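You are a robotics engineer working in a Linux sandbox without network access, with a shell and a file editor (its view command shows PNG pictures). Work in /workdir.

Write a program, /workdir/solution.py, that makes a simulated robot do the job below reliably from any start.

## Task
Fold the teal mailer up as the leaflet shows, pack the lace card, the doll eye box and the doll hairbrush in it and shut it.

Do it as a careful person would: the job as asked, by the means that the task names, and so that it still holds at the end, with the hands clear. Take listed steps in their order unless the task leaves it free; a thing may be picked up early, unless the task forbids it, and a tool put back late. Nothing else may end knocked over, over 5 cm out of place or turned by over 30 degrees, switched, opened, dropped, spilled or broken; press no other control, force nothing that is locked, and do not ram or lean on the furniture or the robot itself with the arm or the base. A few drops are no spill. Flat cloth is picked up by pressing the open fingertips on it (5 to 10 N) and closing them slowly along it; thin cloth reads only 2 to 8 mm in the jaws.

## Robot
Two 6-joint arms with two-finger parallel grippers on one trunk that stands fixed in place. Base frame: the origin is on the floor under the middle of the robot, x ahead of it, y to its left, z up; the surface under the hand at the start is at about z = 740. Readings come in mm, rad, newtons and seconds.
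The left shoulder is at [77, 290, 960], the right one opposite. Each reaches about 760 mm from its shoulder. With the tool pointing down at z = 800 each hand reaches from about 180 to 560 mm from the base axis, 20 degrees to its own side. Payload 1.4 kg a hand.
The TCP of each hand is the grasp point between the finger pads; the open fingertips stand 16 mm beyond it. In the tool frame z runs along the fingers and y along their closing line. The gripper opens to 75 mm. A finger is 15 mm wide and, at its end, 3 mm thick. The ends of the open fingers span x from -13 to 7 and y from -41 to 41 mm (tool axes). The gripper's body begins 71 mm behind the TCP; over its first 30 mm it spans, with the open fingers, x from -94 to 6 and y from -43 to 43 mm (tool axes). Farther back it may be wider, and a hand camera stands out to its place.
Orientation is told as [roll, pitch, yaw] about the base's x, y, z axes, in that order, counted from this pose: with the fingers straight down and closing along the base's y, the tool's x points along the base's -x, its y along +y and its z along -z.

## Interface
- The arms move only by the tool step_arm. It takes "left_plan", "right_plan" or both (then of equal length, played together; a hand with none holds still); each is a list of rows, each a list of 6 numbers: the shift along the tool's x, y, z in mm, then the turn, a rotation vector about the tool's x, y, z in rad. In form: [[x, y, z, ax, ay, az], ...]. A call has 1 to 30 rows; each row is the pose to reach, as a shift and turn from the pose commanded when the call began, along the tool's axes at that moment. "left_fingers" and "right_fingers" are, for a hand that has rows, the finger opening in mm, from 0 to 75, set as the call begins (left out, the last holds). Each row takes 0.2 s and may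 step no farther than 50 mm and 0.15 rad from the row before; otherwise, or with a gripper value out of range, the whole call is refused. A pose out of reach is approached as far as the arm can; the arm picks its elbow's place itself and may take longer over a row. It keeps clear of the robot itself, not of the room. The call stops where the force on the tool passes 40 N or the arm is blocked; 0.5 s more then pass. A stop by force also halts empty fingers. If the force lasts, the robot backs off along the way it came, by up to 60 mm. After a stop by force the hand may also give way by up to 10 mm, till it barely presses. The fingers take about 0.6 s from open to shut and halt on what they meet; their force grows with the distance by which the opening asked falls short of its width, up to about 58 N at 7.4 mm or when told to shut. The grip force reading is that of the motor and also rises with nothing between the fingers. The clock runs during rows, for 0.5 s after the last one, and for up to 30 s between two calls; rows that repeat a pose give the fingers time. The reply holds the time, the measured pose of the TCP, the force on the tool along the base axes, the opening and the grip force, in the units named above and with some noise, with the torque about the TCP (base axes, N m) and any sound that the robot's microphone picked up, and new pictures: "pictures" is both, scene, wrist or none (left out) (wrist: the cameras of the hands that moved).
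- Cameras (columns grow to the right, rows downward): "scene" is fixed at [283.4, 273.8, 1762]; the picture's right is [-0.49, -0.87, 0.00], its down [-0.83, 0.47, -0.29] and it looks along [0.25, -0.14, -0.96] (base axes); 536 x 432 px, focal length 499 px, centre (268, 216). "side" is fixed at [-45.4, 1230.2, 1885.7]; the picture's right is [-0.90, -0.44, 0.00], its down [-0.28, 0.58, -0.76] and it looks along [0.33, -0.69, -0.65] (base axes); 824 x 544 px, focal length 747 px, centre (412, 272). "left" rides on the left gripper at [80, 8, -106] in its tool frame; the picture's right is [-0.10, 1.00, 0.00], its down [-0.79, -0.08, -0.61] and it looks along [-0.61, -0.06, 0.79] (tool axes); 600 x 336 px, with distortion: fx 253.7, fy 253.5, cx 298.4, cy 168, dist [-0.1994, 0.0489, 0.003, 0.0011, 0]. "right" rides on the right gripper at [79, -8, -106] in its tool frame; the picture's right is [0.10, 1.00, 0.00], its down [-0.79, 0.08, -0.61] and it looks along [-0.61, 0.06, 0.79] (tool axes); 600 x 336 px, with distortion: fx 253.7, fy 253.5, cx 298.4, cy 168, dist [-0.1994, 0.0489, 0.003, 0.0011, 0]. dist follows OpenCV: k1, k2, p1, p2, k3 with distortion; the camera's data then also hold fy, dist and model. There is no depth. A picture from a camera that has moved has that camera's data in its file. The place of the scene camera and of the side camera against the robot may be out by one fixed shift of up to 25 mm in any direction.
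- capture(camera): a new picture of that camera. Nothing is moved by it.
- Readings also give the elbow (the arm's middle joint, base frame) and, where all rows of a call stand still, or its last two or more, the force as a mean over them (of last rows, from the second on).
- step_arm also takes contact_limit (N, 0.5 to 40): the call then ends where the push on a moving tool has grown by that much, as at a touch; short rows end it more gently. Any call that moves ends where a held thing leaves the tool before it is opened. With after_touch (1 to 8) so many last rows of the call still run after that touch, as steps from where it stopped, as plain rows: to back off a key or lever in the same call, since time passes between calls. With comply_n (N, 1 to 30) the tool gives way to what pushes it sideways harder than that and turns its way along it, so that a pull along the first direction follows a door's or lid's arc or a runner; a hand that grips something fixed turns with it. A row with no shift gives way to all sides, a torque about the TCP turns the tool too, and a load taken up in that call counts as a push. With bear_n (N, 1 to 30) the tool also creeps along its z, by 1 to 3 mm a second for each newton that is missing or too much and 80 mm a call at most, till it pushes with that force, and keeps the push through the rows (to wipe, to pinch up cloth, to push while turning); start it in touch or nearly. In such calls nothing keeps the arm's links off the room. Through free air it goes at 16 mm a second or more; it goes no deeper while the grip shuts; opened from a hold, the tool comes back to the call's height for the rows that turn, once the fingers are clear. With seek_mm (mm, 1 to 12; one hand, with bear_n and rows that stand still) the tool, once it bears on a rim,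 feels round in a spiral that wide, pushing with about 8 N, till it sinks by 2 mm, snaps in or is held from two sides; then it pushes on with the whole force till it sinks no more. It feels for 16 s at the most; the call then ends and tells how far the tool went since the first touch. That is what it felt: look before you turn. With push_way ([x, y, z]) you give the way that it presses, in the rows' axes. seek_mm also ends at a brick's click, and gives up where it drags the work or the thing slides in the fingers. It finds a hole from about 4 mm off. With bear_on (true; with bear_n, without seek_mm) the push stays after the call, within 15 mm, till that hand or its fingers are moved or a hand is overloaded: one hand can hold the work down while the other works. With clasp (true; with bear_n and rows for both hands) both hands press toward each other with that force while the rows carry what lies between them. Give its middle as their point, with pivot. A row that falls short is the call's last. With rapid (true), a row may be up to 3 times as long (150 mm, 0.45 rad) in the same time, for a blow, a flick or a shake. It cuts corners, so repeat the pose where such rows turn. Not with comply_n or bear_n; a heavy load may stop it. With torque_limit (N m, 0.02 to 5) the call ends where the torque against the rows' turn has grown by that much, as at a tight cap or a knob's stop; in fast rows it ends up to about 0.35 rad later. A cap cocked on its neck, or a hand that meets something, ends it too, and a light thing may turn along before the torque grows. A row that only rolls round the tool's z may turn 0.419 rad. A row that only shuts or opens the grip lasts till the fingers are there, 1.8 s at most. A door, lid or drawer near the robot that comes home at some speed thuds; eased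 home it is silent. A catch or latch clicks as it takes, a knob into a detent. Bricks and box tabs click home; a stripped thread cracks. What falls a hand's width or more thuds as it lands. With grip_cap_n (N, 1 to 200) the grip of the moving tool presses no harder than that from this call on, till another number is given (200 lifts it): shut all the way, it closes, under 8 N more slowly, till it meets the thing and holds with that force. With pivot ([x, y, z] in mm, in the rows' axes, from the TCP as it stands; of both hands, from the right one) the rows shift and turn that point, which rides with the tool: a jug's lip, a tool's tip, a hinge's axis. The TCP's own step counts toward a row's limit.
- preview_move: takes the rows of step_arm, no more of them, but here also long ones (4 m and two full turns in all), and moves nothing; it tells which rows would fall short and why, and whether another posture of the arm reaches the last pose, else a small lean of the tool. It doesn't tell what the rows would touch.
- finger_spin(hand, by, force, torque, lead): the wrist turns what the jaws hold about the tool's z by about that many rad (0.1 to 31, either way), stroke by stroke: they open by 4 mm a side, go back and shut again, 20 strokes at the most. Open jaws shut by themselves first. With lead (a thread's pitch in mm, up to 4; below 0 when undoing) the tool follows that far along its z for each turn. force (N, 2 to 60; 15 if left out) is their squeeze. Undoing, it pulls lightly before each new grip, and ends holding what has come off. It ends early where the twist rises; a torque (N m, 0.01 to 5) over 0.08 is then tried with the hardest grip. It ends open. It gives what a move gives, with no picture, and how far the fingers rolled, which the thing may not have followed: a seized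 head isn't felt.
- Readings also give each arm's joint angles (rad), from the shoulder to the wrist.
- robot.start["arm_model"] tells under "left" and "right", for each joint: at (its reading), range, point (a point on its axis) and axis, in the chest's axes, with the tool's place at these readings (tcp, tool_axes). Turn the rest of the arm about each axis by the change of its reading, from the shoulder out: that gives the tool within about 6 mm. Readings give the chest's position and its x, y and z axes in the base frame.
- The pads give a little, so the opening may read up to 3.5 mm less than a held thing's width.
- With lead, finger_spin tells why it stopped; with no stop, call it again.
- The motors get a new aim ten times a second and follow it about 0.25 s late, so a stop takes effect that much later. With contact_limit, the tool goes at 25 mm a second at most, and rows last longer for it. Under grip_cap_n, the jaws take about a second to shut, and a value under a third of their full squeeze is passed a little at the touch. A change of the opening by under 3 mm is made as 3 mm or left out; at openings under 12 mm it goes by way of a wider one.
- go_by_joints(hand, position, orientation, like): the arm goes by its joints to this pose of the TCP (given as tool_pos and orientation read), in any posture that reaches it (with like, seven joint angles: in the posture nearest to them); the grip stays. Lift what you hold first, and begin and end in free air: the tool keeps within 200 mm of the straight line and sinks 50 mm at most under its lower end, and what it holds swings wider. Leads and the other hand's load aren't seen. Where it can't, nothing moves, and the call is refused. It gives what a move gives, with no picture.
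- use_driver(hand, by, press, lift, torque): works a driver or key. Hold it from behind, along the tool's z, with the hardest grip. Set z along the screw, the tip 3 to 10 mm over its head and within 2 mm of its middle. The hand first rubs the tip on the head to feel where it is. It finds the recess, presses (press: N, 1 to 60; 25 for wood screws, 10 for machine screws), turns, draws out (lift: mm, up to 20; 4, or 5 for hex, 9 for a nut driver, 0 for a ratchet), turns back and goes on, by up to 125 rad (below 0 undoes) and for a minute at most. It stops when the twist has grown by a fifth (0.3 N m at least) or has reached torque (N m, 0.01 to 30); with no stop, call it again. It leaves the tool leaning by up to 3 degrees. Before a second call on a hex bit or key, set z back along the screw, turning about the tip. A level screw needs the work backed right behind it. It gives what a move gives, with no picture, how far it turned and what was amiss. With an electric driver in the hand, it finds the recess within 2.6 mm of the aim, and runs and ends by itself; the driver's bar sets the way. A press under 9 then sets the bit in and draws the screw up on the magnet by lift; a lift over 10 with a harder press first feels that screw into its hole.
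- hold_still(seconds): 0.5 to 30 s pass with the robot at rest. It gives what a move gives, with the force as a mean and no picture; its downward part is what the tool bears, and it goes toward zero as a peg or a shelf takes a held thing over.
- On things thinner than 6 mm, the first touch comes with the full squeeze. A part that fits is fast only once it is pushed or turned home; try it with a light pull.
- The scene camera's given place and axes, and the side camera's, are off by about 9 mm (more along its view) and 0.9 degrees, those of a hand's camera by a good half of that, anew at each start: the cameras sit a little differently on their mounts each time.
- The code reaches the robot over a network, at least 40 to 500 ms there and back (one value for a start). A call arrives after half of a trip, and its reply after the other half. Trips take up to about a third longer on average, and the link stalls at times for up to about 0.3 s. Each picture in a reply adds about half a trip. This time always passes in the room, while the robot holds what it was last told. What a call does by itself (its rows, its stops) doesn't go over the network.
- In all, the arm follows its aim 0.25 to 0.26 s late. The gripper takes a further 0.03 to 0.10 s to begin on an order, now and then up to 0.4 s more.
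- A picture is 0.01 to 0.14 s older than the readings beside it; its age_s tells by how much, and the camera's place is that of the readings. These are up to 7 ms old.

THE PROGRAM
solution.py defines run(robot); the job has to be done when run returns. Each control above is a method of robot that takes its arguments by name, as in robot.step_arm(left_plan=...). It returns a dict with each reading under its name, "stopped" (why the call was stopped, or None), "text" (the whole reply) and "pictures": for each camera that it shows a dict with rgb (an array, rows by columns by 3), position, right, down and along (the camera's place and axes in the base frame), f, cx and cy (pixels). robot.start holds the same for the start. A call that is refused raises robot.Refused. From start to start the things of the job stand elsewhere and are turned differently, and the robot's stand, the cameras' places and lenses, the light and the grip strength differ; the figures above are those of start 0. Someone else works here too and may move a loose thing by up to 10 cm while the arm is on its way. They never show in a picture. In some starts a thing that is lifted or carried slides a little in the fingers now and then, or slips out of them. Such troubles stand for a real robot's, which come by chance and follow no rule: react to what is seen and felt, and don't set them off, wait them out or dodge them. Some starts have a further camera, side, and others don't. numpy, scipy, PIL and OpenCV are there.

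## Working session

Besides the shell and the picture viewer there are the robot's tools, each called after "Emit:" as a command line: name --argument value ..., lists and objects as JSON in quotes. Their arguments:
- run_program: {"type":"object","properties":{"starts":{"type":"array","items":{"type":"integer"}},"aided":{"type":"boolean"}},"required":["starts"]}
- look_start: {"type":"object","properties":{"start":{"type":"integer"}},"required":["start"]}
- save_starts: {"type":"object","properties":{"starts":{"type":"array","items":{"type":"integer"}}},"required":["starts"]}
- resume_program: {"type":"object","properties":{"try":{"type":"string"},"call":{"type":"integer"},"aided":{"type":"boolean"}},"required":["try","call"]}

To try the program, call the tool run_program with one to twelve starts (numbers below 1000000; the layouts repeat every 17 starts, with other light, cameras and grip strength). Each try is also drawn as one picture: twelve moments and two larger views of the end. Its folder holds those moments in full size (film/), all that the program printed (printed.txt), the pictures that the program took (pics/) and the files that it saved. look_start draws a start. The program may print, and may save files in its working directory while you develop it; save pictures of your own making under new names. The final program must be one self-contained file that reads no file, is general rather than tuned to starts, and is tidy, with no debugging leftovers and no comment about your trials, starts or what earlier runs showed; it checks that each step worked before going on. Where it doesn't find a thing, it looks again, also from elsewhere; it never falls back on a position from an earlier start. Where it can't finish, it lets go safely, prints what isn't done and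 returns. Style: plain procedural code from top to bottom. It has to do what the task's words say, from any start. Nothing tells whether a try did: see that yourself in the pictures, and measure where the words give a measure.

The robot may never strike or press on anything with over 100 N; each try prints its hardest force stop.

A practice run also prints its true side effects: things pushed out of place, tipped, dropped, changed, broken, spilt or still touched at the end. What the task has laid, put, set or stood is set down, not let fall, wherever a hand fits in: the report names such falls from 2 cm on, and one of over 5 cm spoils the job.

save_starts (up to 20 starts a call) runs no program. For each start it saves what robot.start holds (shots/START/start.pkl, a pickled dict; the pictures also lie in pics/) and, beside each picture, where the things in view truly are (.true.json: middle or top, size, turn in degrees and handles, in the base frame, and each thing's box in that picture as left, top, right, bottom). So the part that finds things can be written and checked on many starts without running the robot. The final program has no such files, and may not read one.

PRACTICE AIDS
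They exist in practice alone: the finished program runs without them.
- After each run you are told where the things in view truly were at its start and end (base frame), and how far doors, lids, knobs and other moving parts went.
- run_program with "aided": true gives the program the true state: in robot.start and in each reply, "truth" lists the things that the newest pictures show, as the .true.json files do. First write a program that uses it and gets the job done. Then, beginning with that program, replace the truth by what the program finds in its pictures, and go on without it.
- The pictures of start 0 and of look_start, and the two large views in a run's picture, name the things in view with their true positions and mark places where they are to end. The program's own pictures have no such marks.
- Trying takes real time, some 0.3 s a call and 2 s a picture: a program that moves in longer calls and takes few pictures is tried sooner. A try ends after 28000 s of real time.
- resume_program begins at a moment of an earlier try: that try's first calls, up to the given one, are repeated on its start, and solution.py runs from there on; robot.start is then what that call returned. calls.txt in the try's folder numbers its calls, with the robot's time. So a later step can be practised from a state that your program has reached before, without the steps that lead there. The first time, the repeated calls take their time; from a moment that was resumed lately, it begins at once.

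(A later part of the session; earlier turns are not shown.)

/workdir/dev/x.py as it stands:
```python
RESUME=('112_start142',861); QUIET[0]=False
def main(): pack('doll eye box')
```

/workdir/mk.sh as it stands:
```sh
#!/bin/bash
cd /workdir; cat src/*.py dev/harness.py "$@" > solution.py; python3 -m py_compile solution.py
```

Emit:
resume_program --try "runs/112_start142" --call 861 --aided true

```text
start 142: the program ran to its end; ended at 1560 s after 62 calls; force stops 0; side effects: none; picture: runs/117_start142/film.png
truly, at the start (base frame, mm): teal mailer middle [356.0, 173.0, 741.0], turned -100.0 degrees; lace card middle [530.0, -49.0, 748.0], turned 79.0 degrees; teal mailer inside top [360.0, 172.0, 743.0], turned -100.0 degrees; doll eye box middle [437.0, -75.0, 748.0], turned -10.0 degrees; doll hairbrush middle [514.0, -160.0, 748.0], turned 29.0 degrees; pinned hair strip middle [341.0, -546.0, 756.0], turned 0.0 degrees; pinned hair strip middle [397.0, -546.0, 756.0], turned 0.0 degrees; pinned hair strip middle [285.0, -546.0, 756.0], turned 0.0 degrees; teal mailer left outer wall middle [380.0, 306.0, 741.0], turned to 0.0 degrees (shut 90.0, open 0.0); pinned hair strip middle [453.0, -546.0, 756.0], turned 0.0 degrees; teal mailer left back ear middle [473.0, 277.0, 741.0], turned to 0.0 degrees (shut 90.0, open 0.0); teal mailer left wall top middle [387.0, 345.0, 741.0], turned to 0.0 degrees (shut 90.0, open 0.0); teal mailer back wall middle [452.0, 156.0, 741.0], turned to -0.0 degrees (shut 90.0, open 0.0); teal mailer left front ear middle [282.0, 311.0, 741.0], turned to -0.0 degrees (shut 90.0, open 0.0); teal mailer front wall middle [260.0, 190.0, 741.0], turned to 0.0 degrees (shut 90.0, open 0.0); teal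 mailer left inner wall middle [394.0, 384.0, 741.0], turned to 0.0 degrees (shut 90.0, open 0.0)
truly, at the end (base frame, mm): teal mailer middle [393.0, 77.0, 741.0], turned -91.0 degrees; lace card middle [397.0, 118.0, 751.0], turned -1.0 degrees; teal mailer inside top [397.0, 76.0, 743.0], turned -91.0 degrees; doll eye box middle [391.0, 30.0, 751.0], turned 0.0 degrees; doll hairbrush middle [514.0, -160.0, 748.0], turned 29.0 degrees; teal mailer right lid wing middle [455.0, -39.0, 875.0], turned to 0.1 degrees (shut 90.0, open 0.0); teal mailer left lid wing middle [449.0, 188.0, 875.0], turned to 20.9 degrees (shut 90.0, open 0.0); teal mailer right wall top middle [391.0, -19.0, 815.0], turned to 89.2 degrees (shut 90.0, open 0.0); teal mailer tuck flap middle [459.0, 76.0, 967.0], turned to -0.6 degrees (shut 90.0, open 0.0); teal mailer left wall top middle [394.0, 172.0, 815.0], turned to 88.2 degrees (shut 90.0, open 0.0); teal mailer right front ear middle [357.0, -18.0, 777.0], turned to 89.5 degrees (shut 90.0, open 0.0); teal mailer right outer wall middle [391.0, -22.0, 778.0], turned to 89.6 degrees (shut 90.0, open 0.0); teal mailer lid middle [457.0, 76.0, 874.0], turned to -0.6 degrees (shut 90.0, open 0.0); teal mailer right inner wall middle [391.0, -15.0, 779.0], turned to 90.3 degrees (shut 90.0, open 0.0); teal mailer left front ear middle [360.0, 172.0, 777.0], turned to 89.5 degrees (shut 90.0, open 0.0); teal mailer left outer wall middle [394.0, 175.0, 778.0], turned to 89.6 degrees (shut 90.0, open 0.0)
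truly, parts that move: teal mailer left outer wall turns from 90 (shut) to 0 (open) degrees: 0 at the start, -5.6 to 91.1 on the way, 89.6 at the end; teal mailer left back ear turns from 90 (shut) to 0 (open) degrees: 0 at the start, -22 to 166.7 on the way, 89.5 at the end; teal mailer left wall top turns from 90 (shut) to 0 (open) degrees: 0 at the start, -0.6 to 90.7 on the way, 88.2 at the end; teal mailer back wall turns from 90 (shut) to 0 (open) degrees: -0 at the start, -0.1 to 147 on the way, 89.2 at the end; teal mailer left front ear turns from 90 (shut) to 0 (open) degrees: -0 at the start, -14.8 to 167.3 on the way, 89.5 at the end; teal mailer front wall turns from 90 (shut) to 0 (open) degrees: 0 at the start, 0 to 143.4 on the way, 89.3 at the end; teal mailer left inner wall turns from 90 (shut) to 0 (open) degrees: 0 at the start, 0 to 135.4 on the way, 91.2 at the end; teal mailer right back ear turns from 90 (shut) to 0 (open) degrees: 0 at the start, -22 to 165.6 on the way, 89.5 at the end
  find  box:r75(0 2 4)
  pick[879] c2.0 p29 t270 w39  box:r78(9 16 6)  box:r78(3 8 -88)  box:r80(7 8 -90)
pack t1491 (387 78 -2) off -7 -1 -0 s97 front=91 back=89 LFear=85/90 LBear=83 Lwing=21/21 Louter=91/90 Ltop=96/88 Linner=90 RFear=86/90 RBear=85/90 Router=91/90 Rtop=91/89 Rinner=90/90 ck 894
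  find  box:r10(-147 39 71)  box:s47(54 -288 56)  box:r75(-4 -1 -1)
  pick[906] c0.0 p29 t0 w40  box:r77(-6 -2 -1)
pack t1558 (386 75 -1) off -7 -2 0 s98 Ltop=96/88 ck 923
real 62 cpu 12 sim 1560.0
```

```bash
cd /workdir && : > dev/x.py && ./mk.sh dev/x.py && cat dev/brief.sh
```

```text
#!/bin/bash
# brief.sh RUN : the notable lines of each start
for d in runs/$1_start*; do echo "== $d"; grep -E "Backing|STOPPED|REACH|TROUBLE|Not fin|END|Trace|Error|ready|sure|TILT" $d/out.txt | cut -c1-200; done
```

Emit:
run_program --starts '[154,155,156,157,158,159,160,161,162,163,164,165]' --aided true

```text
start 154: the program ran to its end; ended at 1905 s after 1132 calls; force stops 0; side effects: none; picture: runs/118_start154/film.png
truly, at the start (base frame, mm): teal mailer middle [345.0, 260.0, 741.0], turned -66.0 degrees; lace card middle [525.0, -63.0, 748.0], turned 119.0 degrees; teal mailer inside top [349.0, 262.0, 743.0], turned -66.0 degrees; doll eye box middle [437.0, -122.0, 748.0], turned 161.0 degrees; doll hairbrush middle [600.0, -67.0, 748.0], turned 96.0 degrees; pinned hair strip middle [341.0, -496.0, 756.0], turned 0.0 degrees; pinned hair strip middle [397.0, -496.0, 756.0], turned 0.0 degrees; pinned hair strip middle [285.0, -496.0, 756.0], turned 0.0 degrees; pinned hair strip middle [453.0, -496.0, 756.0], turned 0.0 degrees; teal mailer back wall middle [435.0, 300.0, 741.0], turned to -0.0 degrees (shut 90.0, open 0.0); teal mailer left back ear middle [384.0, 412.0, 741.0], turned to 0.0 degrees (shut 90.0, open 0.0); teal mailer left outer wall middle [291.0, 384.0, 741.0], turned to 0.0 degrees (shut 90.0, open 0.0); pinned hair strip middle [509.0, -496.0, 756.0], turned 0.0 degrees; teal mailer lid middle [523.0, 339.0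, 741.0], turned to -0.0 degrees (shut 90.0, open 0.0); teal mailer left wall top middle [275.0, 421.0, 741.0], turned to 0.0 degrees (shut 90.0, open 0.0); teal mailer front wall middle [256.0, 221.0, 741.0], turned to 0.0 degrees (shut 90.0, open 0.0)
truly, at the end (base frame, mm): teal mailer right wall top middle [376.0, -9.0, 815.0], turned to 87.0 degrees (shut 90.0, open 0.0); teal mailer left wall top middle [401.0, 180.0, 815.0], turned to 84.9 degrees (shut 90.0, open 0.0); teal mailer right lid wing middle [379.0, -1.0, 785.0], turned to 91.0 degrees (shut 90.0, open 0.0); teal mailer right outer wall middle [376.0, -13.0, 778.0], turned to 89.6 degrees (shut 90.0, open 0.0); teal mailer right inner wall middle [377.0, -5.0, 779.0], turned to 92.4 degrees (shut 90.0, open 0.0); teal mailer left lid wing middle [401.0, 170.0, 785.0], turned to 93.5 degrees (shut 90.0, open 0.0); teal mailer left outer wall middle [401.0, 183.0, 778.0], turned to 89.6 degrees (shut 90.0, open 0.0); teal mailer left inner wall middle [400.0, 176.0, 779.0], turned to 94.5 degrees (shut 90.0, open 0.0); teal mailer lid middle [389.0, 85.0, 812.0], turned to 91.3 degrees (shut 90.0, open 0.0); pinned hair strip middle [341.0, -208.0, 756.0], turned -180.0 degrees; teal mailer front wall middle [327.0, 93.0, 778.0], turned to 89.4 degrees (shut 90.0, open 0.0); pinned hair strip middle [397.0, -208.0, 756.0], turned -180.0 degrees; pinned hair strip middle [285.0, -208.0, 756.0], turned 180.0 degrees; teal mailer back wall middle [449.0, 77.0, 778.0], turned to 90.9 degrees (shut 90.0, open 0.0); pinned hair strip middle [453.0, -208.0, 756.0], turned -180.0 degrees; pinned hair strip middle [509.0, -208.0, 756.0], turned -180.0 degrees
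truly, parts that move: teal mailer back wall turns from 90 (shut) to 0 (open) degrees: -0 at the start, -0.2 to 143.7 on the way, 90.9 at the end; teal mailer left back ear turns from 90 (shut) to 0 (open) degrees: 0 at the start, -15.7 to 166.8 on the way, 89.6 at the end; teal mailer left outer wall turns from 90 (shut) to 0 (open) degrees: 0 at the start, -3.4 to 90.6 on the way, 89.6 at the end; teal mailer lid turns from 90 (shut) to 0 (open) degrees: -0 at the start, -4.2 to 91.3 on the way, 91.3 at the end; teal mailer left wall top turns from 90 (shut) to 0 (open) degrees: 0 at the start, -0.5 to 90.5 on the way, 84.9 at the end; teal mailer front wall turns from 90 (shut) to 0 (open) degrees: 0 at the start, 0 to 143.5 on the way, 89.4 at the end; teal mailer left inner wall turns from 90 (shut) to 0 (open) degrees: 0 at the start, 0 to 137.6 on the way, 94.5 at the end; teal mailer left front ear turns from 90 (shut) to 0 (open) degrees: -0 at the start, -14.6 to 165 on the way, 89.6 at the end
real 1259 cpu 94 sim 1904.1

start 155: the program ran to its end; ended at 1739 s after 1062 calls; force stops 0; side effects: none; picture: runs/118_start155/film.png
truly, at the start (base frame, mm): teal mailer middle [395.0, 255.0, 741.0], turned -108.0 degrees; lace card middle [441.0, -95.0, 748.0], turned -62.0 degrees; teal mailer inside top [399.0, 254.0, 743.0], turned -108.0 degrees; doll eye box middle [340.0, -52.0, 748.0], turned -15.0 degrees; doll hairbrush middle [452.0, -4.0, 748.0], turned -174.0 degrees; teal mailer front wall middle [302.0, 286.0, 741.0], turned to 0.0 degrees (shut 90.0, open 0.0); pinned hair strip middle [335.0, -496.0, 756.0], turned 0.0 degrees; pinned hair strip middle [391.0, -496.0, 756.0], turned 0.0 degrees; teal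 mailer right front ear middle [265.0, 169.0, 741.0], turned to -0.0 degrees (shut 90.0, open 0.0); teal mailer right outer wall middle [353.0, 127.0, 741.0], turned to -0.0 degrees (shut 90.0, open 0.0); teal mailer left front ear middle [341.0, 402.0, 741.0], turned to -0.0 degrees (shut 90.0, open 0.0); pinned hair strip middle [447.0, -496.0, 756.0], turned 0.0 degrees; pinned hair strip middle [335.0, -208.0, 756.0], turned 180.0 degrees; teal mailer right wall top middle [341.0, 89.0, 741.0], turned to 0.0 degrees (shut 90.0, open 0.0); teal mailer left outer wall middle [436.0, 384.0, 741.0], turned to 0.0 degrees (shut 90.0, open 0.0); pinned hair strip middle [391.0, -208.0, 756.0], turned -180.0 degrees
truly, at the end (base frame, mm): teal mailer right wall top middle [389.0, -11.0, 815.0], turned to 86.6 degrees (shut 90.0, open 0.0); teal mailer left wall top middle [416.0, 177.0, 815.0], turned to 85.3 degrees (shut 90.0, open 0.0); teal mailer right lid wing middle [391.0, -3.0, 785.0], turned to 90.2 degrees (shut 90.0, open 0.0); teal mailer right outer wall middle [388.0, -15.0, 778.0], turned to 89.6 degrees (shut 90.0, open 0.0); teal mailer right inner wall middle [389.0, -7.0, 779.0], turned to 92.9 degrees (shut 90.0, open 0.0); teal mailer left lid wing middle [415.0, 167.0, 785.0], turned to 93.3 degrees (shut 90.0, open 0.0); teal mailer left outer wall middle [416.0, 181.0, 778.0], turned to 89.6 degrees (shut 90.0, open 0.0); teal mailer left inner wall middle [415.0, 174.0, 779.0], turned to 94.1 degrees (shut 90.0, open 0.0); teal mailer lid middle [403.0, 83.0, 812.0], turned to 91.3 degrees (shut 90.0, open 0.0); pinned hair strip middle [335.0, -208.0, 756.0], turned 180.0 degrees; pinned hair strip middle [391.0, -208.0, 756.0], turned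 -180.0 degrees; teal mailer front wall middle [341.0, 92.0, 778.0], turned to 89.4 degrees (shut 90.0, open 0.0); pinned hair strip middle [447.0, -208.0, 756.0], turned -180.0 degrees; teal mailer back wall middle [463.0, 75.0, 778.0], turned to 91.0 degrees (shut 90.0, open 0.0); pinned hair strip middle [503.0, -208.0, 756.0], turned -180.0 degrees; pinned hair strip middle [559.0, -208.0, 756.0], turned -180.0 degrees
truly, parts that move: teal mailer front wall turns from 90 (shut) to 0 (open) degrees: 0 at the start, 0 to 143.2 on the way, 89.4 at the end; teal mailer right front ear turns from 90 (shut) to 0 (open) degrees: -0 at the start, -17.3 to 162.3 on the way, 89.5 at the end; teal mailer right outer wall turns from 90 (shut) to 0 (open) degrees: -0 at the start, -0.1 to 90.4 on the way, 89.6 at the end; teal mailer left front ear turns from 90 (shut) to 0 (open) degrees: -0 at the start, -14.6 to 165.1 on the way, 89.6 at the end; teal mailer right wall top turns from 90 (shut) to 0 (open) degrees: 0 at the start, -3.5 to 91.2 on the way, 86.6 at the end; teal mailer left outer wall turns from 90 (shut) to 0 (open) degrees: 0 at the start, -3.8 to 90.3 on the way, 89.6 at the end; teal mailer left wall top turns from 90 (shut) to 0 (open) degrees: 0 at the start, -0.5 to 90.9 on the way, 85.3 at the end; teal mailer left inner wall turns from 90 (shut) to 0 (open) degrees: 0 at the start, 0 to 136.5 on the way, 94.1 at the end
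real 1223 cpu 92 sim 1738.3

start 156: the program ran to its end; ended at 2139 s after 1015 calls; force stops 0; side effects: none; picture: runs/118_start156/film.png
truly, at the start (base frame, mm): teal mailer middle [411.0, 272.0, 741.0], turned -114.0 degrees; lace card middle [502.0, -105.0, 748.0], turned -152.0 degrees; teal mailer inside top [415.0, 271.0, 743.0], turned -114.0 degrees; doll eye box middle [338.0, -16.0, 748.0], turned 75.0 degrees; doll hairbrush middle [656.0, -59.0, 748.0], turned -79.0 degrees; pinned hair strip middle [335.0, -496.0, 756.0], turned 0.0 degrees; teal mailer right front ear middle [273.0, 199.0, 741.0], turned to -0.0 degrees (shut 90.0, open 0.0); teal mailer front wall middle [322.0, 312.0, 741.0], turned to 0.0 degrees (shut 90.0, open 0.0); pinned hair strip middle [391.0, -496.0, 756.0], turned 0.0 degrees; teal mailer right outer wall middle [356.0, 149.0, 741.0], turned to -0.0 degrees (shut 90.0, open 0.0); teal mailer right wall top middle [340.0, 112.0, 741.0], turned to 0.0 degrees (shut 90.0, open 0.0); pinned hair strip middle [447.0, -496.0, 756.0], turned 0.0 degrees; teal mailer right inner wall middle [324.0, 77.0, 741.0], turned to 0.0 degrees (shut 90.0, open 0.0); teal mailer right back ear middle [449.0, 121.0, 741.0], turned to 0.0 degrees (shut 90.0, open 0.0); teal mailer back wall middle [501.0, 232.0, 741.0], turned to -0.0 degrees (shut 90.0, open 0.0); pinned hair strip middle [335.0, -208.0, 756.0], turned 180.0 degrees
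truly, at the end (base frame, mm): teal mailer right wall top middle [380.0, -9.0, 815.0], turned to 86.7 degrees (shut 90.0, open 0.0); teal mailer left wall top middle [400.0, 180.0, 815.0], turned to 85.2 degrees (shut 90.0, open 0.0); teal mailer right lid wing middle [382.0, 1.0, 785.0], turned to 94.3 degrees (shut 90.0, open 0.0); teal mailer right outer wall middle [379.0, -12.0, 778.0], turned to 89.6 degrees (shut 90.0, open 0.0); teal mailer right inner wall middle [380.0, -5.0, 779.0], turned to 92.7 degrees (shut 90.0, open 0.0); teal mailer left lid wing middle [400.0, 169.0, 785.0], turned to 96.2 degrees (shut 90.0, open 0.0); teal mailer left outer wall middle [400.0, 184.0, 778.0], turned to 89.6 degrees (shut 90.0, open 0.0); teal mailer left inner wall middle [399.0, 177.0, 779.0], turned to 94.2 degrees (shut 90.0, open 0.0); teal mailer lid middle [390.0, 86.0, 812.0], turned to 91.5 degrees (shut 90.0, open 0.0); pinned hair strip middle [335.0, -208.0, 756.0], turned 180.0 degrees; pinned hair strip middle [391.0, -208.0, 756.0], turned -180.0 degrees; teal mailer front wall middle [328.0, 92.0, 778.0], turned to 89.6 degrees (shut 90.0, open 0.0); pinned hair strip middle [447.0, -208.0, 756.0], turned -180.0 degrees; teal mailer back wall middle [450.0, 79.0, 778.0], turned to 90.7 degrees (shut 90.0, open 0.0); pinned hair strip middle [503.0, -208.0, 756.0], turned -180.0 degrees; pinned hair strip middle [559.0, -208.0, 756.0], turned -180.0 degrees
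truly, parts that move: teal mailer right front ear turns from 90 (shut) to 0 (open) degrees: -0 at the start, -17 to 165.4 on the way, 89.6 at the end; teal mailer front wall turns from 90 (shut) to 0 (open) degrees: 0 at the start, 0 to 143.2 on the way, 89.6 at the end; teal mailer right outer wall turns from 90 (shut) to 0 (open) degrees: -0 at the start, -0.1 to 90.4 on the way, 89.6 at the end; teal mailer right wall top turns from 90 (shut) to 0 (open) degrees: 0 at the start, -1.6 to 91 on the way, 86.7 at the end; teal mailer right inner wall turns from 90 (shut) to 0 (open) degrees: 0 at the start, 0 to 140.6 on the way, 92.7 at the end; teal mailer right back ear turns from 90 (shut) to 0 (open) degrees: 0 at the start, -22.1 to 164.6 on the way, 89.6 at the end; teal mailer back wall turns from 90 (shut) to 0 (open) degrees: -0 at the start, -0.1 to 146.9 on the way, 90.7 at the end; teal mailer left front ear turns from 90 (shut) to 0 (open) degrees: -0 at the start, -14 to 166.4 on the way, 89.6 at the end
real 1369 cpu 87 sim 2135.8

start 157: the program ran to its end; ended at 1721 s after 1072 calls; force stops 0; side effects: none; picture: runs/118_start157/film.png
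truly, at the start (base frame, mm): teal mailer middle [348.0, 66.0, 741.0], turned -96.0 degrees; lace card middle [428.0, -190.0, 748.0], turned 67.0 degrees; teal mailer inside top [352.0, 66.0, 743.0], turned -96.0 degrees; doll eye box middle [310.0, -267.0, 748.0], turned 141.0 degrees; doll hairbrush middle [561.0, -211.0, 748.0], turned -106.0 degrees; teal mailer front wall middle [251.0, 77.0, 741.0], turned to 0.0 degrees (shut 90.0, open 0.0); teal mailer right front ear middle [239.0, -45.0, 741.0], turned to -0.0 degrees (shut 90.0, open 0.0); teal mailer right outer wall middle [334.0, -68.0, 741.0], turned to 0.0 degrees (shut 90.0, open 0.0); teal mailer right wall top middle [330.0, -107.0, 741.0], turned to 0.0 degrees (shut 90.0, open 0.0); teal mailer left front ear middle [265.0, 199.0, 741.0], turned to -0.0 degrees (shut 90.0, open 0.0); teal mailer right inner wall middle [326.0, -146.0, 741.0], turned to 0.0 degrees (shut 90.0, open 0.0); teal mailer back wall middle [446.0, 56.0, 741.0], turned to -0.0 degrees (shut 90.0, open 0.0); pinned hair strip middle [335.0, -408.0, 756.0], turned -180.0 degrees; teal mailer left outer wall middle [362.0, 201.0, 741.0], turned to 0.0 degrees (shut 90.0, open 0.0); teal mailer right back ear middle [431.0, -66.0, 741.0], turned to 0.0 degrees (shut 90.0, open 0.0); pinned hair strip middle [391.0, -408.0, 756.0], turned -180.0 degrees
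truly, at the end (base frame, mm): teal mailer right wall top middle [385.0, -10.0, 815.0], turned to 86.4 degrees (shut 90.0, open 0.0); teal mailer left wall top middle [407.0, 179.0, 815.0], turned to 84.8 degrees (shut 90.0, open 0.0); teal mailer right lid wing middle [387.0, -1.0, 785.0], turned to 92.0 degrees (shut 90.0, open 0.0); teal mailer right outer wall middle [384.0, -13.0, 778.0], turned to 89.6 degrees (shut 90.0, open 0.0); teal mailer right inner wall middle [385.0, -6.0, 779.0], turned to 93.1 degrees (shut 90.0, open 0.0); teal mailer left lid wing middle [407.0, 169.0, 785.0], turned to 93.9 degrees (shut 90.0, open 0.0); teal mailer left outer wall middle [407.0, 183.0, 778.0], turned to 89.6 degrees (shut 90.0, open 0.0); teal mailer left inner wall middle [407.0, 176.0, 779.0], turned to 94.6 degrees (shut 90.0, open 0.0); teal mailer lid middle [396.0, 85.0, 812.0], turned to 91.2 degrees (shut 90.0, open 0.0); teal mailer front wall middle [334.0, 92.0, 778.0], turned to 89.3 degrees (shut 90.0, open 0.0); teal mailer back wall middle [456.0, 78.0, 778.0], turned to 91.0 degrees (shut 90.0, open 0.0); pinned hair strip middle [335.0, -408.0, 756.0], turned -180.0 degrees; pinned hair strip middle [391.0, -408.0, 756.0], turned -180.0 degrees; pinned hair strip middle [447.0, -408.0, 756.0], turned -180.0 degrees; pinned hair strip middle [503.0, -407.0, 756.0], turned -180.0 degrees; pinned hair strip middle [559.0, -407.0, 756.0], turned -180.0 degrees
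truly, parts that move: teal mailer front wall turns from 90 (shut) to 0 (open) degrees: 0 at the start, 0 to 143.7 on the way, 89.3 at the end; teal mailer right front ear turns from 90 (shut) to 0 (open) degrees: -0 at the start, -18.1 to 164.8 on the way, 89.5 at the end; teal mailer right outer wall turns from 90 (shut) to 0 (open) degrees: 0 at the start, -0.1 to 90.4 on the way, 89.6 at the end; teal mailer right wall top turns from 90 (shut) to 0 (open) degrees: 0 at the start, -0.4 to 91.3 on the way, 86.4 at the end; teal mailer left front ear turns from 90 (shut) to 0 (open) degrees: -0 at the start, -14.7 to 167.6 on the way, 89.6 at the end; teal mailer right inner wall turns from 90 (shut) to 0 (open) degrees: 0 at the start, 0 to 130.2 on the way, 93.1 at the end; teal mailer back wall turns from 90 (shut) to 0 (open) degrees: -0 at the start, -0.1 to 146.4 on the way, 91 at the end; teal mailer left outer wall turns from 90 (shut) to 0 (open) degrees: 0 at the start, -6.2 to 90.3 on the way, 89.6 at the end
real 1211 cpu 83 sim 1720.6

start 158: the program ran to its end; ended at 1732 s after 1021 calls; force stops 0; side effects: none; picture: runs/118_start158/film.png
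truly, at the start (base frame, mm): teal mailer middle [386.0, 19.0, 741.0], turned -92.0 degrees; lace card middle [515.0, -240.0, 748.0], turned 31.0 degrees; teal mailer inside top [390.0, 19.0, 743.0], turned -92.0 degrees; doll eye box middle [673.0, -175.0, 748.0], turned -64.0 degrees; doll hairbrush middle [595.0, -211.0, 748.0], turned -94.0 degrees; pinned hair strip middle [335.0, -358.0, 756.0], turned 180.0 degrees; teal mailer front wall middle [288.0, 23.0, 741.0], turned to 0.0 degrees (shut 90.0, open 0.0); pinned hair strip middle [391.0, -358.0, 756.0], turned -180.0 degrees; teal mailer right inner wall middle [378.0, -195.0, 741.0], turned to 0.0 degrees (shut 90.0, open 0.0); teal mailer left front ear middle [293.0, 145.0, 741.0], turned to -0.0 degrees (shut 90.0, open 0.0); pinned hair strip middle [447.0, -358.0, 756.0], turned -180.0 degrees; teal mailer right wall top middle [379.0, -156.0, 741.0], turned to 0.0 degrees (shut 90.0, open 0.0); teal mailer right front ear middle [285.0, -100.0, 741.0], turned to -0.0 degrees (shut 90.0, open 0.0); teal mailer left outer wall middle [391.0, 154.0, 741.0], turned to 0.0 degrees (shut 90.0, open 0.0); teal mailer right outer wall middle [381.0, -116.0, 741.0], turned to -0.0 degrees (shut 90.0, open 0.0); pinned hair strip middle [503.0, -358.0, 756.0], turned -180.0 degrees
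truly, at the end (base frame, mm): teal mailer middle [397.0, 79.0, 741.0], turned -98.0 degrees; teal mailer right wall top middle [383.0, -15.0, 815.0], turned to 86.7 degrees (shut 90.0, open 0.0); teal mailer left wall top middle [410.0, 174.0, 815.0], turned to 85.5 degrees (shut 90.0, open 0.0); teal mailer right lid wing middle [386.0, -7.0, 785.0], turned to 90.7 degrees (shut 90.0, open 0.0); teal mailer right outer wall middle [383.0, -18.0, 778.0], turned to 89.6 degrees (shut 90.0, open 0.0); teal mailer right inner wall middle [384.0, -11.0, 779.0], turned to 92.8 degrees (shut 90.0, open 0.0); teal mailer left lid wing middle [410.0, 163.0, 785.0], turned to 93.9 degrees (shut 90.0, open 0.0); teal mailer left outer wall middle [411.0, 177.0, 778.0], turned to 89.6 degrees (shut 90.0, open 0.0); teal mailer left inner wall middle [410.0, 170.0, 779.0], turned to 93.9 degrees (shut 90.0, open 0.0); teal mailer lid middle [397.0, 79.0, 812.0], turned to 91.3 degrees (shut 90.0, open 0.0); teal mailer front wall middle [336.0, 88.0, 778.0], turned to 89.4 degrees (shut 90.0, open 0.0); teal mailer tuck flap middle [339.0, 88.0, 777.0], turned to 88.4 degrees (shut 90.0, open 0.0); teal mailer back wall middle [457.0, 71.0, 778.0], turned to 90.9 degrees (shut 90.0, open 0.0); pinned hair strip middle [335.0, -358.0, 756.0], turned 180.0 degrees; pinned hair strip middle [391.0, -358.0, 756.0], turned -180.0 degrees; pinned hair strip middle [447.0, -358.0, 756.0], turned -180.0 degrees
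truly, parts that move: teal mailer front wall turns from 90 (shut) to 0 (open) degrees: 0 at the start, 0 to 140.2 on the way, 89.4 at the end; teal mailer right inner wall turns from 90 (shut) to 0 (open) degrees: 0 at the start, 0 to 135.5 on the way, 92.8 at the end; teal mailer left front ear turns from 90 (shut) to 0 (open) degrees: -0 at the start, -9.7 to 171.9 on the way, 89.6 at the end; teal mailer right wall top turns from 90 (shut) to 0 (open) degrees: 0 at the start, -2 to 91.2 on the way, 86.7 at the end; teal mailer right front ear turns from 90 (shut) to 0 (open) degrees: -0 at the start, -9.7 to 168.6 on the way, 89.6 at the end; teal mailer left outer wall turns from 90 (shut) to 0 (open) degrees: 0 at the start, -2.3 to 92.4 on the way, 89.6 at the end; teal mailer right outer wall turns from 90 (shut) to 0 (open) degrees: -0 at the start, -0.2 to 90.4 on the way, 89.6 at the end; teal mailer right back ear turns from 90 (shut) to 0 (open) degrees: 0 at the start, -13.5 to 161.1 on the way, 89.6 at the end
real 1147 cpu 66 sim 1731.1

start 159: the program ran to its end; ended at 1993 s after 1169 calls; force stops 0; side effects: none; picture: runs/118_start159/film.png
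truly, at the start (base frame, mm): teal mailer middle [356.0, 173.0, 741.0], turned -100.0 degrees; lace card middle [530.0, -49.0, 748.0], turned 79.0 degrees; teal mailer inside top [360.0, 172.0, 743.0], turned -100.0 degrees; doll eye box middle [437.0, -75.0, 748.0], turned -10.0 degrees; doll hairbrush middle [514.0, -159.0, 748.0], turned 29.0 degrees; teal mailer back wall middle [452.0, 156.0, 741.0], turned to -0.0 degrees (shut 90.0, open 0.0); teal mailer front wall middle [259.0, 190.0, 741.0], turned to 0.0 degrees (shut 90.0, open 0.0); pinned hair strip middle [285.0, -546.0, 756.0], turned 0.0 degrees; teal mailer right outer wall middle [332.0, 40.0, 741.0], turned to -0.0 degrees (shut 90.0, open 0.0); pinned hair strip middle [341.0, -546.0, 756.0], turned 0.0 degrees; teal mailer left outer wall middle [379.0, 306.0, 741.0], turned to 0.0 degrees (shut 90.0, open 0.0); teal mailer right back ear middle [429.0, 35.0, 741.0], turned to 0.0 degrees (shut 90.0, open 0.0); teal mailer right front ear middle [239.0, 69.0, 741.0], turned to -0.0 degrees (shut 90.0, open 0.0); teal mailer left back ear middle [472.0, 277.0, 741.0], turned to 0.0 degrees (shut 90.0, open 0.0); teal mailer left front ear middle [282.0, 311.0, 741.0], turned to -0.0 degrees (shut 90.0, open 0.0); teal mailer right wall top middle [325.0, 1.0, 741.0], turned to 0.0 degrees (shut 90.0, open 0.0)
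truly, at the end (base frame, mm): teal mailer right wall top middle [393.0, -9.0, 815.0], turned to 86.9 degrees (shut 90.0, open 0.0); teal mailer left wall top middle [413.0, 180.0, 815.0], turned to 83.7 degrees (shut 90.0, open 0.0); teal mailer right lid wing middle [395.0, -1.0, 785.0], turned to 91.5 degrees (shut 90.0, open 0.0); teal mailer right outer wall middle [392.0, -13.0, 778.0], turned to 89.6 degrees (shut 90.0, open 0.0); teal mailer right inner wall middle [393.0, -5.0, 779.0], turned to 92.5 degrees (shut 90.0, open 0.0); teal mailer left lid wing middle [414.0, 170.0, 785.0], turned to 93.0 degrees (shut 90.0, open 0.0); teal mailer left outer wall middle [414.0, 183.0, 778.0], turned to 89.7 degrees (shut 90.0, open 0.0); teal mailer left inner wall middle [413.0, 176.0, 779.0], turned to 95.7 degrees (shut 90.0, open 0.0); teal mailer lid middle [403.0, 85.0, 812.0], turned to 91.2 degrees (shut 90.0, open 0.0); teal mailer front wall middle [341.0, 92.0, 778.0], turned to 89.3 degrees (shut 90.0, open 0.0); teal mailer back wall middle [463.0, 79.0, 778.0], turned to 91.0 degrees (shut 90.0, open 0.0); pinned hair strip middle [341.0, -258.0, 756.0], turned -180.0 degrees; pinned hair strip middle [397.0, -258.0, 756.0], turned -180.0 degrees; pinned hair strip middle [285.0, -258.0, 756.0], turned -180.0 degrees; pinned hair strip middle [453.0, -258.0, 756.0], turned -180.0 degrees; pinned hair strip middle [509.0, -257.0, 756.0], turned -180.0 degrees
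truly, parts that move: teal mailer back wall turns from 90 (shut) to 0 (open) degrees: -0 at the start, -0.1 to 146.4 on the way, 91 at the end; teal mailer front wall turns from 90 (shut) to 0 (open) degrees: 0 at the start, 0 to 143.5 on the way, 89.3 at the end; teal mailer right outer wall turns from 90 (shut) to 0 (open) degrees: -0 at the start, -0.3 to 90.4 on the way, 89.6 at the end; teal mailer left outer wall turns from 90 (shut) to 0 (open) degrees: 0 at the start, -4.3 to 92.3 on the way, 89.7 at the end; teal mailer right back ear turns from 90 (shut) to 0 (open) degrees: 0 at the start, -20.7 to 165.5 on the way, 89.6 at the end; teal mailer right front ear turns from 90 (shut) to 0 (open) degrees: -0 at the start, -18.2 to 160.8 on the way, 89.5 at the end; teal mailer left back ear turns from 90 (shut) to 0 (open) degrees: 0 at the start, -20.7 to 166.5 on the way, 89.6 at the end; teal mailer left front ear turns from 90 (shut) to 0 (open) degrees: -0 at the start, -14.4 to 169.6 on the way, 89.6 at the end
real 1308 cpu 97 sim 1992.1

start 160: the program ran to its end; ended at 2245 s after 1111 calls; force stops 0; side effects: none; picture: runs/118_start160/film.png
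truly, at the start (base frame, mm): teal mailer middle [401.0, 214.0, 741.0], turned -94.0 degrees; lace card middle [416.0, -129.0, 748.0], turned 164.0 degrees; teal mailer inside top [405.0, 214.0, 743.0], turned -94.0 degrees; doll eye box middle [659.0, 10.0, 748.0], turned 60.0 degrees; doll hairbrush middle [569.0, -65.0, 748.0], turned -63.0 degrees; pinned hair strip middle [335.0, -546.0, 756.0], turned 0.0 degrees; pinned hair strip middle [391.0, -546.0, 756.0], turned 0.0 degrees; pinned hair strip middle [447.0, -546.0, 756.0], turned 0.0 degrees; teal mailer front wall middle [304.0, 220.0, 741.0], turned to 0.0 degrees (shut 90.0, open 0.0); teal mailer right front ear middle [297.0, 98.0, 741.0], turned to -0.0 degrees (shut 90.0, open 0.0); pinned hair strip middle [503.0, -546.0, 756.0], turned 0.0 degrees; teal mailer right outer wall middle [393.0, 79.0, 741.0], turned to -0.0 degrees (shut 90.0, open 0.0); teal mailer right wall top middle [390.0, 39.0, 741.0], turned to 0.0 degrees (shut 90.0, open 0.0); pinned hair strip middle [335.0, -258.0, 756.0], turned -180.0 degrees; pinned hair strip middle [559.0, -546.0, 756.0], turned 0.0 degrees; pinned hair strip middle [391.0, -258.0, 756.0], turned -180.0 degrees
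truly, at the end (base frame, mm): teal mailer right wall top middle [387.0, -7.0, 815.0], turned to 86.6 degrees (shut 90.0, open 0.0); teal mailer left wall top middle [411.0, 182.0, 815.0], turned to 84.5 degrees (shut 90.0, open 0.0); teal mailer right lid wing middle [390.0, 3.0, 785.0], turned to 93.6 degrees (shut 90.0, open 0.0); teal mailer right outer wall middle [387.0, -10.0, 778.0], turned to 89.6 degrees (shut 90.0, open 0.0); teal mailer right inner wall middle [388.0, -3.0, 779.0], turned to 92.9 degrees (shut 90.0, open 0.0); teal mailer left lid wing middle [412.0, 172.0, 785.0], turned to 94.1 degrees (shut 90.0, open 0.0); teal mailer left outer wall middle [412.0, 185.0, 778.0], turned to 89.7 degrees (shut 90.0, open 0.0); teal mailer left inner wall middle [411.0, 178.0, 779.0], turned to 95.0 degrees (shut 90.0, open 0.0); teal mailer lid middle [400.0, 87.0, 812.0], turned to 91.4 degrees (shut 90.0, open 0.0); teal mailer front wall middle [338.0, 95.0, 778.0], turned to 89.6 degrees (shut 90.0, open 0.0); teal mailer back wall middle [460.0, 80.0, 778.0], turned to 90.8 degrees (shut 90.0, open 0.0); pinned hair strip middle [335.0, -258.0, 756.0], turned -180.0 degrees; pinned hair strip middle [391.0, -258.0, 756.0], turned -180.0 degrees; pinned hair strip middle [447.0, -258.0, 756.0], turned -180.0 degrees; pinned hair strip middle [503.0, -257.0, 756.0], turned -180.0 degrees; pinned hair strip middle [559.0, -257.0, 756.0], turned -180.0 degrees
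truly, parts that move: teal mailer front wall turns from 90 (shut) to 0 (open) degrees: 0 at the start, 0 to 143.5 on the way, 89.6 at the end; teal mailer right front ear turns from 90 (shut) to 0 (open) degrees: -0 at the start, -17.9 to 165.4 on the way, 89.6 at the end; teal mailer right outer wall turns from 90 (shut) to 0 (open) degrees: -0 at the start, -0.1 to 90.4 on the way, 89.6 at the end; teal mailer right wall top turns from 90 (shut) to 0 (open) degrees: 0 at the start, -1.6 to 91.5 on the way, 86.6 at the end; teal mailer left front ear turns from 90 (shut) to 0 (open) degrees: -0 at the start, -14.7 to 169.7 on the way, 89.6 at the end; teal mailer left inner wall turns from 90 (shut) to 0 (open) degrees: 0 at the start, 0 to 139.1 on the way, 95 at the end; teal mailer left wall top turns from 90 (shut) to 0 (open) degrees: 0 at the start, -0.8 to 90.9 on the way, 84.5 at the end; teal mailer left outer wall turns from 90 (shut) to 0 (open) degrees: 0 at the start, -2.2 to 90.4 on the way, 89.7 at the end
real 1393 cpu 114 sim 2242.5

start 161: the program ran to its end; ended at 2204 s after 1177 calls; force stops 0; side effects: none; picture: runs/118_start161/film.png
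truly, at the start (base frame, mm): teal mailer middle [358.0, 182.0, 741.0], turned -101.0 degrees; lace card middle [587.0, -33.0, 748.0], turned 124.0 degrees; teal mailer inside top [362.0, 181.0, 743.0], turned -101.0 degrees; doll eye box middle [625.0, -129.0, 748.0], turned -101.0 degrees; doll hairbrush middle [439.0, -142.0, 748.0], turned 34.0 degrees; teal mailer front wall middle [262.0, 201.0, 741.0], turned to 0.0 degrees (shut 90.0, open 0.0); teal mailer right inner wall middle [316.0, -28.0, 741.0], turned to 0.0 degrees (shut 90.0, open 0.0); pinned hair strip middle [335.0, -258.0, 756.0], turned 180.0 degrees; teal mailer back wall middle [454.0, 163.0, 741.0], turned to -0.0 degrees (shut 90.0, open 0.0); teal mailer left outer wall middle [385.0, 314.0, 741.0], turned to 0.0 degrees (shut 90.0, open 0.0); teal mailer right wall top middle [324.0, 10.0, 741.0], turned to 0.0 degrees (shut 90.0, open 0.0); pinned hair strip middle [391.0, -258.0, 756.0], turned -180.0 degrees; teal mailer left front ear middle [287.0, 321.0, 741.0], turned to -0.0 degrees (shut 90.0, open 0.0); teal mailer right outer wall middle [332.0, 50.0, 741.0], turned to 0.0 degrees (shut 90.0, open 0.0); teal mailer left back ear middle [477.0, 283.0, 741.0], turned to 0.0 degrees (shut 90.0, open 0.0); teal mailer right front ear middle [239.0, 81.0, 741.0], turned to -0.0 degrees (shut 90.0, open 0.0)
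truly, at the end (base frame, mm): teal mailer right wall top middle [384.0, -16.0, 815.0], turned to 85.4 degrees (shut 90.0, open 0.0); teal mailer left wall top middle [407.0, 173.0, 815.0], turned to 84.8 degrees (shut 90.0, open 0.0); teal mailer right lid wing middle [386.0, -7.0, 785.0], turned to 92.8 degrees (shut 90.0, open 0.0); teal mailer right outer wall middle [383.0, -19.0, 778.0], turned to 89.6 degrees (shut 90.0, open 0.0); teal mailer right inner wall middle [384.0, -12.0, 779.0], turned to 94.0 degrees (shut 90.0, open 0.0); teal mailer left lid wing middle [407.0, 165.0, 785.0], turned to 89.4 degrees (shut 90.0, open 0.0); teal mailer left outer wall middle [407.0, 176.0, 778.0], turned to 89.6 degrees (shut 90.0, open 0.0); teal mailer left inner wall middle [406.0, 169.0, 779.0], turned to 94.6 degrees (shut 90.0, open 0.0); teal mailer lid middle [396.0, 79.0, 812.0], turned to 91.3 degrees (shut 90.0, open 0.0); teal mailer front wall middle [334.0, 86.0, 778.0], turned to 89.4 degrees (shut 90.0, open 0.0); teal mailer back wall middle [456.0, 71.0, 778.0], turned to 90.9 degrees (shut 90.0, open 0.0); pinned hair strip middle [335.0, -258.0, 756.0], turned 180.0 degrees; pinned hair strip middle [391.0, -258.0, 756.0], turned -180.0 degrees; pinned hair strip middle [447.0, -258.0, 756.0], turned -180.0 degrees; pinned hair strip middle [503.0, -258.0, 756.0], turned -180.0 degrees; pinned hair strip middle [559.0, -258.0, 756.0], turned -180.0 degrees
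truly, parts that move: teal mailer front wall turns from 90 (shut) to 0 (open) degrees: 0 at the start, 0 to 144.1 on the way, 89.4 at the end; teal mailer right inner wall turns from 90 (shut) to 0 (open) degrees: 0 at the start, 0 to 136.3 on the way, 94 at the end; teal mailer back wall turns from 90 (shut) to 0 (open) degrees: -0 at the start, -0.1 to 147.4 on the way, 90.9 at the end; teal mailer left outer wall turns from 90 (shut) to 0 (open) degrees: 0 at the start, -2.9 to 91.1 on the way, 89.6 at the end; teal mailer right wall top turns from 90 (shut) to 0 (open) degrees: 0 at the start, -1.9 to 90.2 on the way, 85.4 at the end; teal mailer left front ear turns from 90 (shut) to 0 (open) degrees: -0 at the start, -15.4 to 169 on the way, 89.6 at the end; teal mailer right outer wall turns from 90 (shut) to 0 (open) degrees: 0 at the start, -0.1 to 90.4 on the way, 89.6 at the end; teal mailer left back ear turns from 90 (shut) to 0 (open) degrees: 0 at the start, -23.2 to 167.3 on the way, 89.6 at the end
real 1453 cpu 107 sim 2202.0

start 162: the program ran to its end; ended at 1878 s after 1133 calls; force stops 0; side effects: none; picture: runs/118_start162/film.png
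truly, at the start (base frame, mm): teal mailer middle [433.0, 156.0, 741.0], turned -84.0 degrees; lace card middle [368.0, -194.0, 748.0], turned -175.0 degrees; teal mailer inside top [437.0, 157.0, 743.0], turned -84.0 degrees; doll eye box middle [521.0, -173.0, 748.0], turned -14.0 degrees; doll hairbrush middle [681.0, -121.0, 748.0], turned -73.0 degrees; teal mailer front wall middle [336.0, 146.0, 741.0], turned to 0.0 degrees (shut 90.0, open 0.0); teal mailer right front ear middle [350.0, 24.0, 741.0], turned to -0.0 degrees (shut 90.0, open 0.0); teal mailer left front ear middle [324.0, 268.0, 741.0], turned to -0.0 degrees (shut 90.0, open 0.0); teal mailer right outer wall middle [448.0, 22.0, 741.0], turned to -0.0 degrees (shut 90.0, open 0.0); teal mailer right inner wall middle [456.0, -56.0, 741.0], turned to 0.0 degrees (shut 90.0, open 0.0); teal mailer right wall top middle [452.0, -17.0, 741.0], turned to 0.0 degrees (shut 90.0, open 0.0); pinned hair strip middle [385.0, -308.0, 756.0], turned 180.0 degrees; teal mailer left outer wall middle [419.0, 291.0, 741.0], turned to 0.0 degrees (shut 90.0, open 0.0); pinned hair strip middle [441.0, -308.0, 756.0], turned -180.0 degrees; teal mailer back wall middle [531.0, 167.0, 741.0], turned to -0.0 degrees (shut 90.0, open 0.0); teal mailer left wall top middle [415.0, 330.0, 741.0], turned to 0.0 degrees (shut 90.0, open 0.0)
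truly, at the end (base frame, mm): teal mailer right wall top middle [403.0, -19.0, 815.0], turned to 86.4 degrees (shut 90.0, open 0.0); teal mailer left wall top middle [425.0, 171.0, 815.0], turned to 82.3 degrees (shut 90.0, open 0.0); teal mailer right lid wing middle [405.0, -10.0, 785.0], turned to 90.6 degrees (shut 90.0, open 0.0); teal mailer right outer wall middle [402.0, -22.0, 778.0], turned to 89.6 degrees (shut 90.0, open 0.0); teal mailer right inner wall middle [403.0, -15.0, 779.0], turned to 93.0 degrees (shut 90.0, open 0.0); teal mailer left lid wing middle [425.0, 161.0, 785.0], turned to 91.7 degrees (shut 90.0, open 0.0); teal mailer left outer wall middle [425.0, 174.0, 778.0], turned to 89.7 degrees (shut 90.0, open 0.0); teal mailer left inner wall middle [424.0, 167.0, 779.0], turned to 97.0 degrees (shut 90.0, open 0.0); teal mailer lid middle [414.0, 76.0, 812.0], turned to 91.2 degrees (shut 90.0, open 0.0); teal mailer front wall middle [352.0, 83.0, 778.0], turned to 89.3 degrees (shut 90.0, open 0.0); teal mailer back wall middle [474.0, 69.0, 778.0], turned to 91.0 degrees (shut 90.0, open 0.0); pinned hair strip middle [385.0, -308.0, 756.0], turned 180.0 degrees; pinned hair strip middle [441.0, -308.0, 756.0], turned -180.0 degrees; pinned hair strip middle [497.0, -308.0, 756.0], turned -180.0 degrees; pinned hair strip middle [553.0, -308.0, 756.0], turned -180.0 degrees; pinned hair strip middle [609.0, -308.0, 756.0], turned -180.0 degrees
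truly, parts that move: teal mailer front wall turns from 90 (shut) to 0 (open) degrees: 0 at the start, 0 to 143.5 on the way, 89.3 at the end; teal mailer right front ear turns from 90 (shut) to 0 (open) degrees: -0 at the start, -17.7 to 167.8 on the way, 89.5 at the end; teal mailer left front ear turns from 90 (shut) to 0 (open) degrees: -0 at the start, -14.4 to 168.6 on the way, 89.6 at the end; teal mailer right outer wall turns from 90 (shut) to 0 (open) degrees: -0 at the start, -0.1 to 90.4 on the way, 89.6 at the end; teal mailer right inner wall turns from 90 (shut) to 0 (open) degrees: 0 at the start, 0 to 135.6 on the way, 93 at the end; teal mailer right wall top turns from 90 (shut) to 0 (open) degrees: 0 at the start, -2.1 to 91.5 on the way, 86.4 at the end; teal mailer left outer wall turns from 90 (shut) to 0 (open) degrees: 0 at the start, -4.2 to 90.3 on the way, 89.7 at the end; teal mailer back wall turns from 90 (shut) to 0 (open) degrees: -0 at the start, -0.1 to 145.2 on the way, 91 at the end
real 1264 cpu 100 sim 1878.0

start 163: the program ran to its end; ended at 1678 s after 1020 calls; force stops 0; side effects: none; picture: runs/118_start163/film.png
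truly, at the start (base frame, mm): teal mailer middle [412.0, 214.0, 741.0], turned -69.0 degrees; lace card middle [327.0, -19.0, 748.0], turned -27.0 degrees; teal mailer inside top [416.0, 215.0, 743.0], turned -69.0 degrees; doll eye box middle [539.0, -99.0, 748.0], turned 94.0 degrees; doll hairbrush middle [607.0, -44.0, 748.0], turned -100.0 degrees; teal mailer front wall middle [321.0, 180.0, 741.0], turned to 0.0 degrees (shut 90.0, open 0.0); pinned hair strip middle [335.0, -496.0, 756.0], turned 0.0 degrees; teal mailer left front ear middle [279.0, 295.0, 741.0], turned to -0.0 degrees (shut 90.0, open 0.0); pinned hair strip middle [391.0, -496.0, 756.0], turned 0.0 degrees; teal mailer left outer wall middle [365.0, 340.0, 741.0], turned to 0.0 degrees (shut 90.0, open 0.0); teal mailer right front ear middle [365.0, 65.0, 741.0], turned to -0.0 degrees (shut 90.0, open 0.0); teal mailer left wall top middle [351.0, 378.0, 741.0], turned to 0.0 degrees (shut 90.0, open 0.0); pinned hair strip middle [447.0, -496.0, 756.0], turned 0.0 degrees; teal mailer back wall middle [504.0, 248.0, 741.0], turned to -0.0 degrees (shut 90.0, open 0.0); teal mailer right outer wall middle [460.0, 88.0, 741.0], turned to -0.0 degrees (shut 90.0, open 0.0); teal mailer left back ear middle [460.0, 363.0, 741.0], turned to 0.0 degrees (shut 90.0, open 0.0)
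truly, at the end (base frame, mm): teal mailer right wall top middle [379.0, -7.0, 815.0], turned to 86.0 degrees (shut 90.0, open 0.0); teal mailer left wall top middle [404.0, 182.0, 815.0], turned to 85.7 degrees (shut 90.0, open 0.0); teal mailer right lid wing middle [381.0, 2.0, 785.0], turned to 92.7 degrees (shut 90.0, open 0.0); teal mailer right outer wall middle [378.0, -10.0, 778.0], turned to 89.6 degrees (shut 90.0, open 0.0); teal mailer right inner wall middle [379.0, -3.0, 779.0], turned to 93.4 degrees (shut 90.0, open 0.0); teal mailer left lid wing middle [404.0, 172.0, 785.0], turned to 93.8 degrees (shut 90.0, open 0.0); teal mailer left outer wall middle [404.0, 185.0, 778.0], turned to 89.6 degrees (shut 90.0, open 0.0); teal mailer left inner wall middle [403.0, 178.0, 779.0], turned to 93.8 degrees (shut 90.0, open 0.0); teal mailer lid middle [392.0, 87.0, 812.0], turned to 91.2 degrees (shut 90.0, open 0.0); pinned hair strip middle [335.0, -208.0, 756.0], turned -180.0 degrees; pinned hair strip middle [391.0, -208.0, 756.0], turned -180.0 degrees; teal mailer front wall middle [330.0, 96.0, 778.0], turned to 89.4 degrees (shut 90.0, open 0.0); pinned hair strip middle [447.0, -208.0, 756.0], turned -180.0 degrees; teal mailer back wall middle [452.0, 79.0, 778.0], turned to 91.0 degrees (shut 90.0, open 0.0); pinned hair strip middle [503.0, -207.0, 756.0], turned -180.0 degrees; pinned hair strip middle [559.0, -207.0, 756.0], turned -180.0 degrees
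truly, parts that move: teal mailer front wall turns from 90 (shut) to 0 (open) degrees: 0 at the start, 0 to 143.2 on the way, 89.4 at the end; teal mailer left front ear turns from 90 (shut) to 0 (open) degrees: -0 at the start, -13.7 to 165.3 on the way, 89.6 at the end; teal mailer left outer wall turns from 90 (shut) to 0 (open) degrees: 0 at the start, -4.2 to 90.3 on the way, 89.6 at the end; teal mailer right front ear turns from 90 (shut) to 0 (open) degrees: -0 at the start, -17.7 to 165.7 on the way, 89.6 at the end; teal mailer left wall top turns from 90 (shut) to 0 (open) degrees: 0 at the start, -0.6 to 91.1 on the way, 85.7 at the end; teal mailer back wall turns from 90 (shut) to 0 (open) degrees: -0 at the start, -0.1 to 145.9 on the way, 91 at the end; teal mailer right outer wall turns from 90 (shut) to 0 (open) degrees: -0 at the start, -0.1 to 90.4 on the way, 89.6 at the end; teal mailer left back ear turns from 90 (shut) to 0 (open) degrees: 0 at the start, -19.9 to 164.4 on the way, 89.6 at the end
real 1133 cpu 80 sim 1677.5

start 164: the program ran to its end; ended at 2118 s after 1035 calls; force stops 1, the hardest at 40 N; side effects: none; picture: runs/118_start164/film.png
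truly, at the start (base frame, mm): teal mailer middle [431.0, 143.0, 741.0], turned -113.0 degrees; lace card middle [478.0, -139.0, 748.0], turned -8.0 degrees; teal mailer inside top [434.0, 141.0, 743.0], turned -113.0 degrees; doll eye box middle [678.0, -121.0, 748.0], turned 117.0 degrees; doll hairbrush middle [604.0, -234.0, 748.0], turned -163.0 degrees; pinned hair strip middle [385.0, -596.0, 756.0], turned 0.0 degrees; pinned hair strip middle [441.0, -596.0, 756.0], turned 0.0 degrees; teal mailer front wall middle [341.0, 182.0, 741.0], turned to 0.0 degrees (shut 90.0, open 0.0); teal mailer right front ear middle [293.0, 69.0, 741.0], turned to -0.0 degrees (shut 90.0, open 0.0); pinned hair strip middle [497.0, -596.0, 756.0], turned 0.0 degrees; teal mailer right outer wall middle [377.0, 19.0, 741.0], turned to -0.0 degrees (shut 90.0, open 0.0); pinned hair strip middle [385.0, -308.0, 756.0], turned 180.0 degrees; teal mailer right wall top middle [361.0, -18.0, 741.0], turned to 0.0 degrees (shut 90.0, open 0.0); pinned hair strip middle [553.0, -596.0, 756.0], turned 0.0 degrees; pinned hair strip middle [441.0, -308.0, 756.0], turned -180.0 degrees; teal mailer left front ear middle [390.0, 294.0, 741.0], turned to -0.0 degrees (shut 90.0, open 0.0)
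truly, at the end (base frame, mm): teal mailer middle [399.0, 83.0, 741.0], turned -96.0 degrees; teal mailer right wall top middle [389.0, -11.0, 815.0], turned to 85.7 degrees (shut 90.0, open 0.0); teal mailer left wall top middle [410.0, 178.0, 815.0], turned to 84.9 degrees (shut 90.0, open 0.0); teal mailer right lid wing middle [391.0, -2.0, 785.0], turned to 94.2 degrees (shut 90.0, open 0.0); teal mailer right outer wall middle [388.0, -15.0, 778.0], turned to 89.6 degrees (shut 90.0, open 0.0); teal mailer right inner wall middle [389.0, -8.0, 779.0], turned to 93.8 degrees (shut 90.0, open 0.0); teal mailer left lid wing middle [410.0, 167.0, 785.0], turned to 94.9 degrees (shut 90.0, open 0.0); teal mailer left outer wall middle [410.0, 181.0, 778.0], turned to 89.6 degrees (shut 90.0, open 0.0); teal mailer left inner wall middle [409.0, 174.0, 779.0], turned to 94.5 degrees (shut 90.0, open 0.0); teal mailer lid middle [400.0, 83.0, 812.0], turned to 91.3 degrees (shut 90.0, open 0.0); teal mailer front wall middle [338.0, 90.0, 778.0], turned to 89.4 degrees (shut 90.0, open 0.0); teal mailer back wall middle [460.0, 76.0, 778.0], turned to 90.9 degrees (shut 90.0, open 0.0); pinned hair strip middle [385.0, -308.0, 756.0], turned 180.0 degrees; pinned hair strip middle [441.0, -308.0, 756.0], turned -180.0 degrees; pinned hair strip middle [497.0, -308.0, 756.0], turned -180.0 degrees; pinned hair strip middle [553.0, -308.0, 756.0], turned -180.0 degrees
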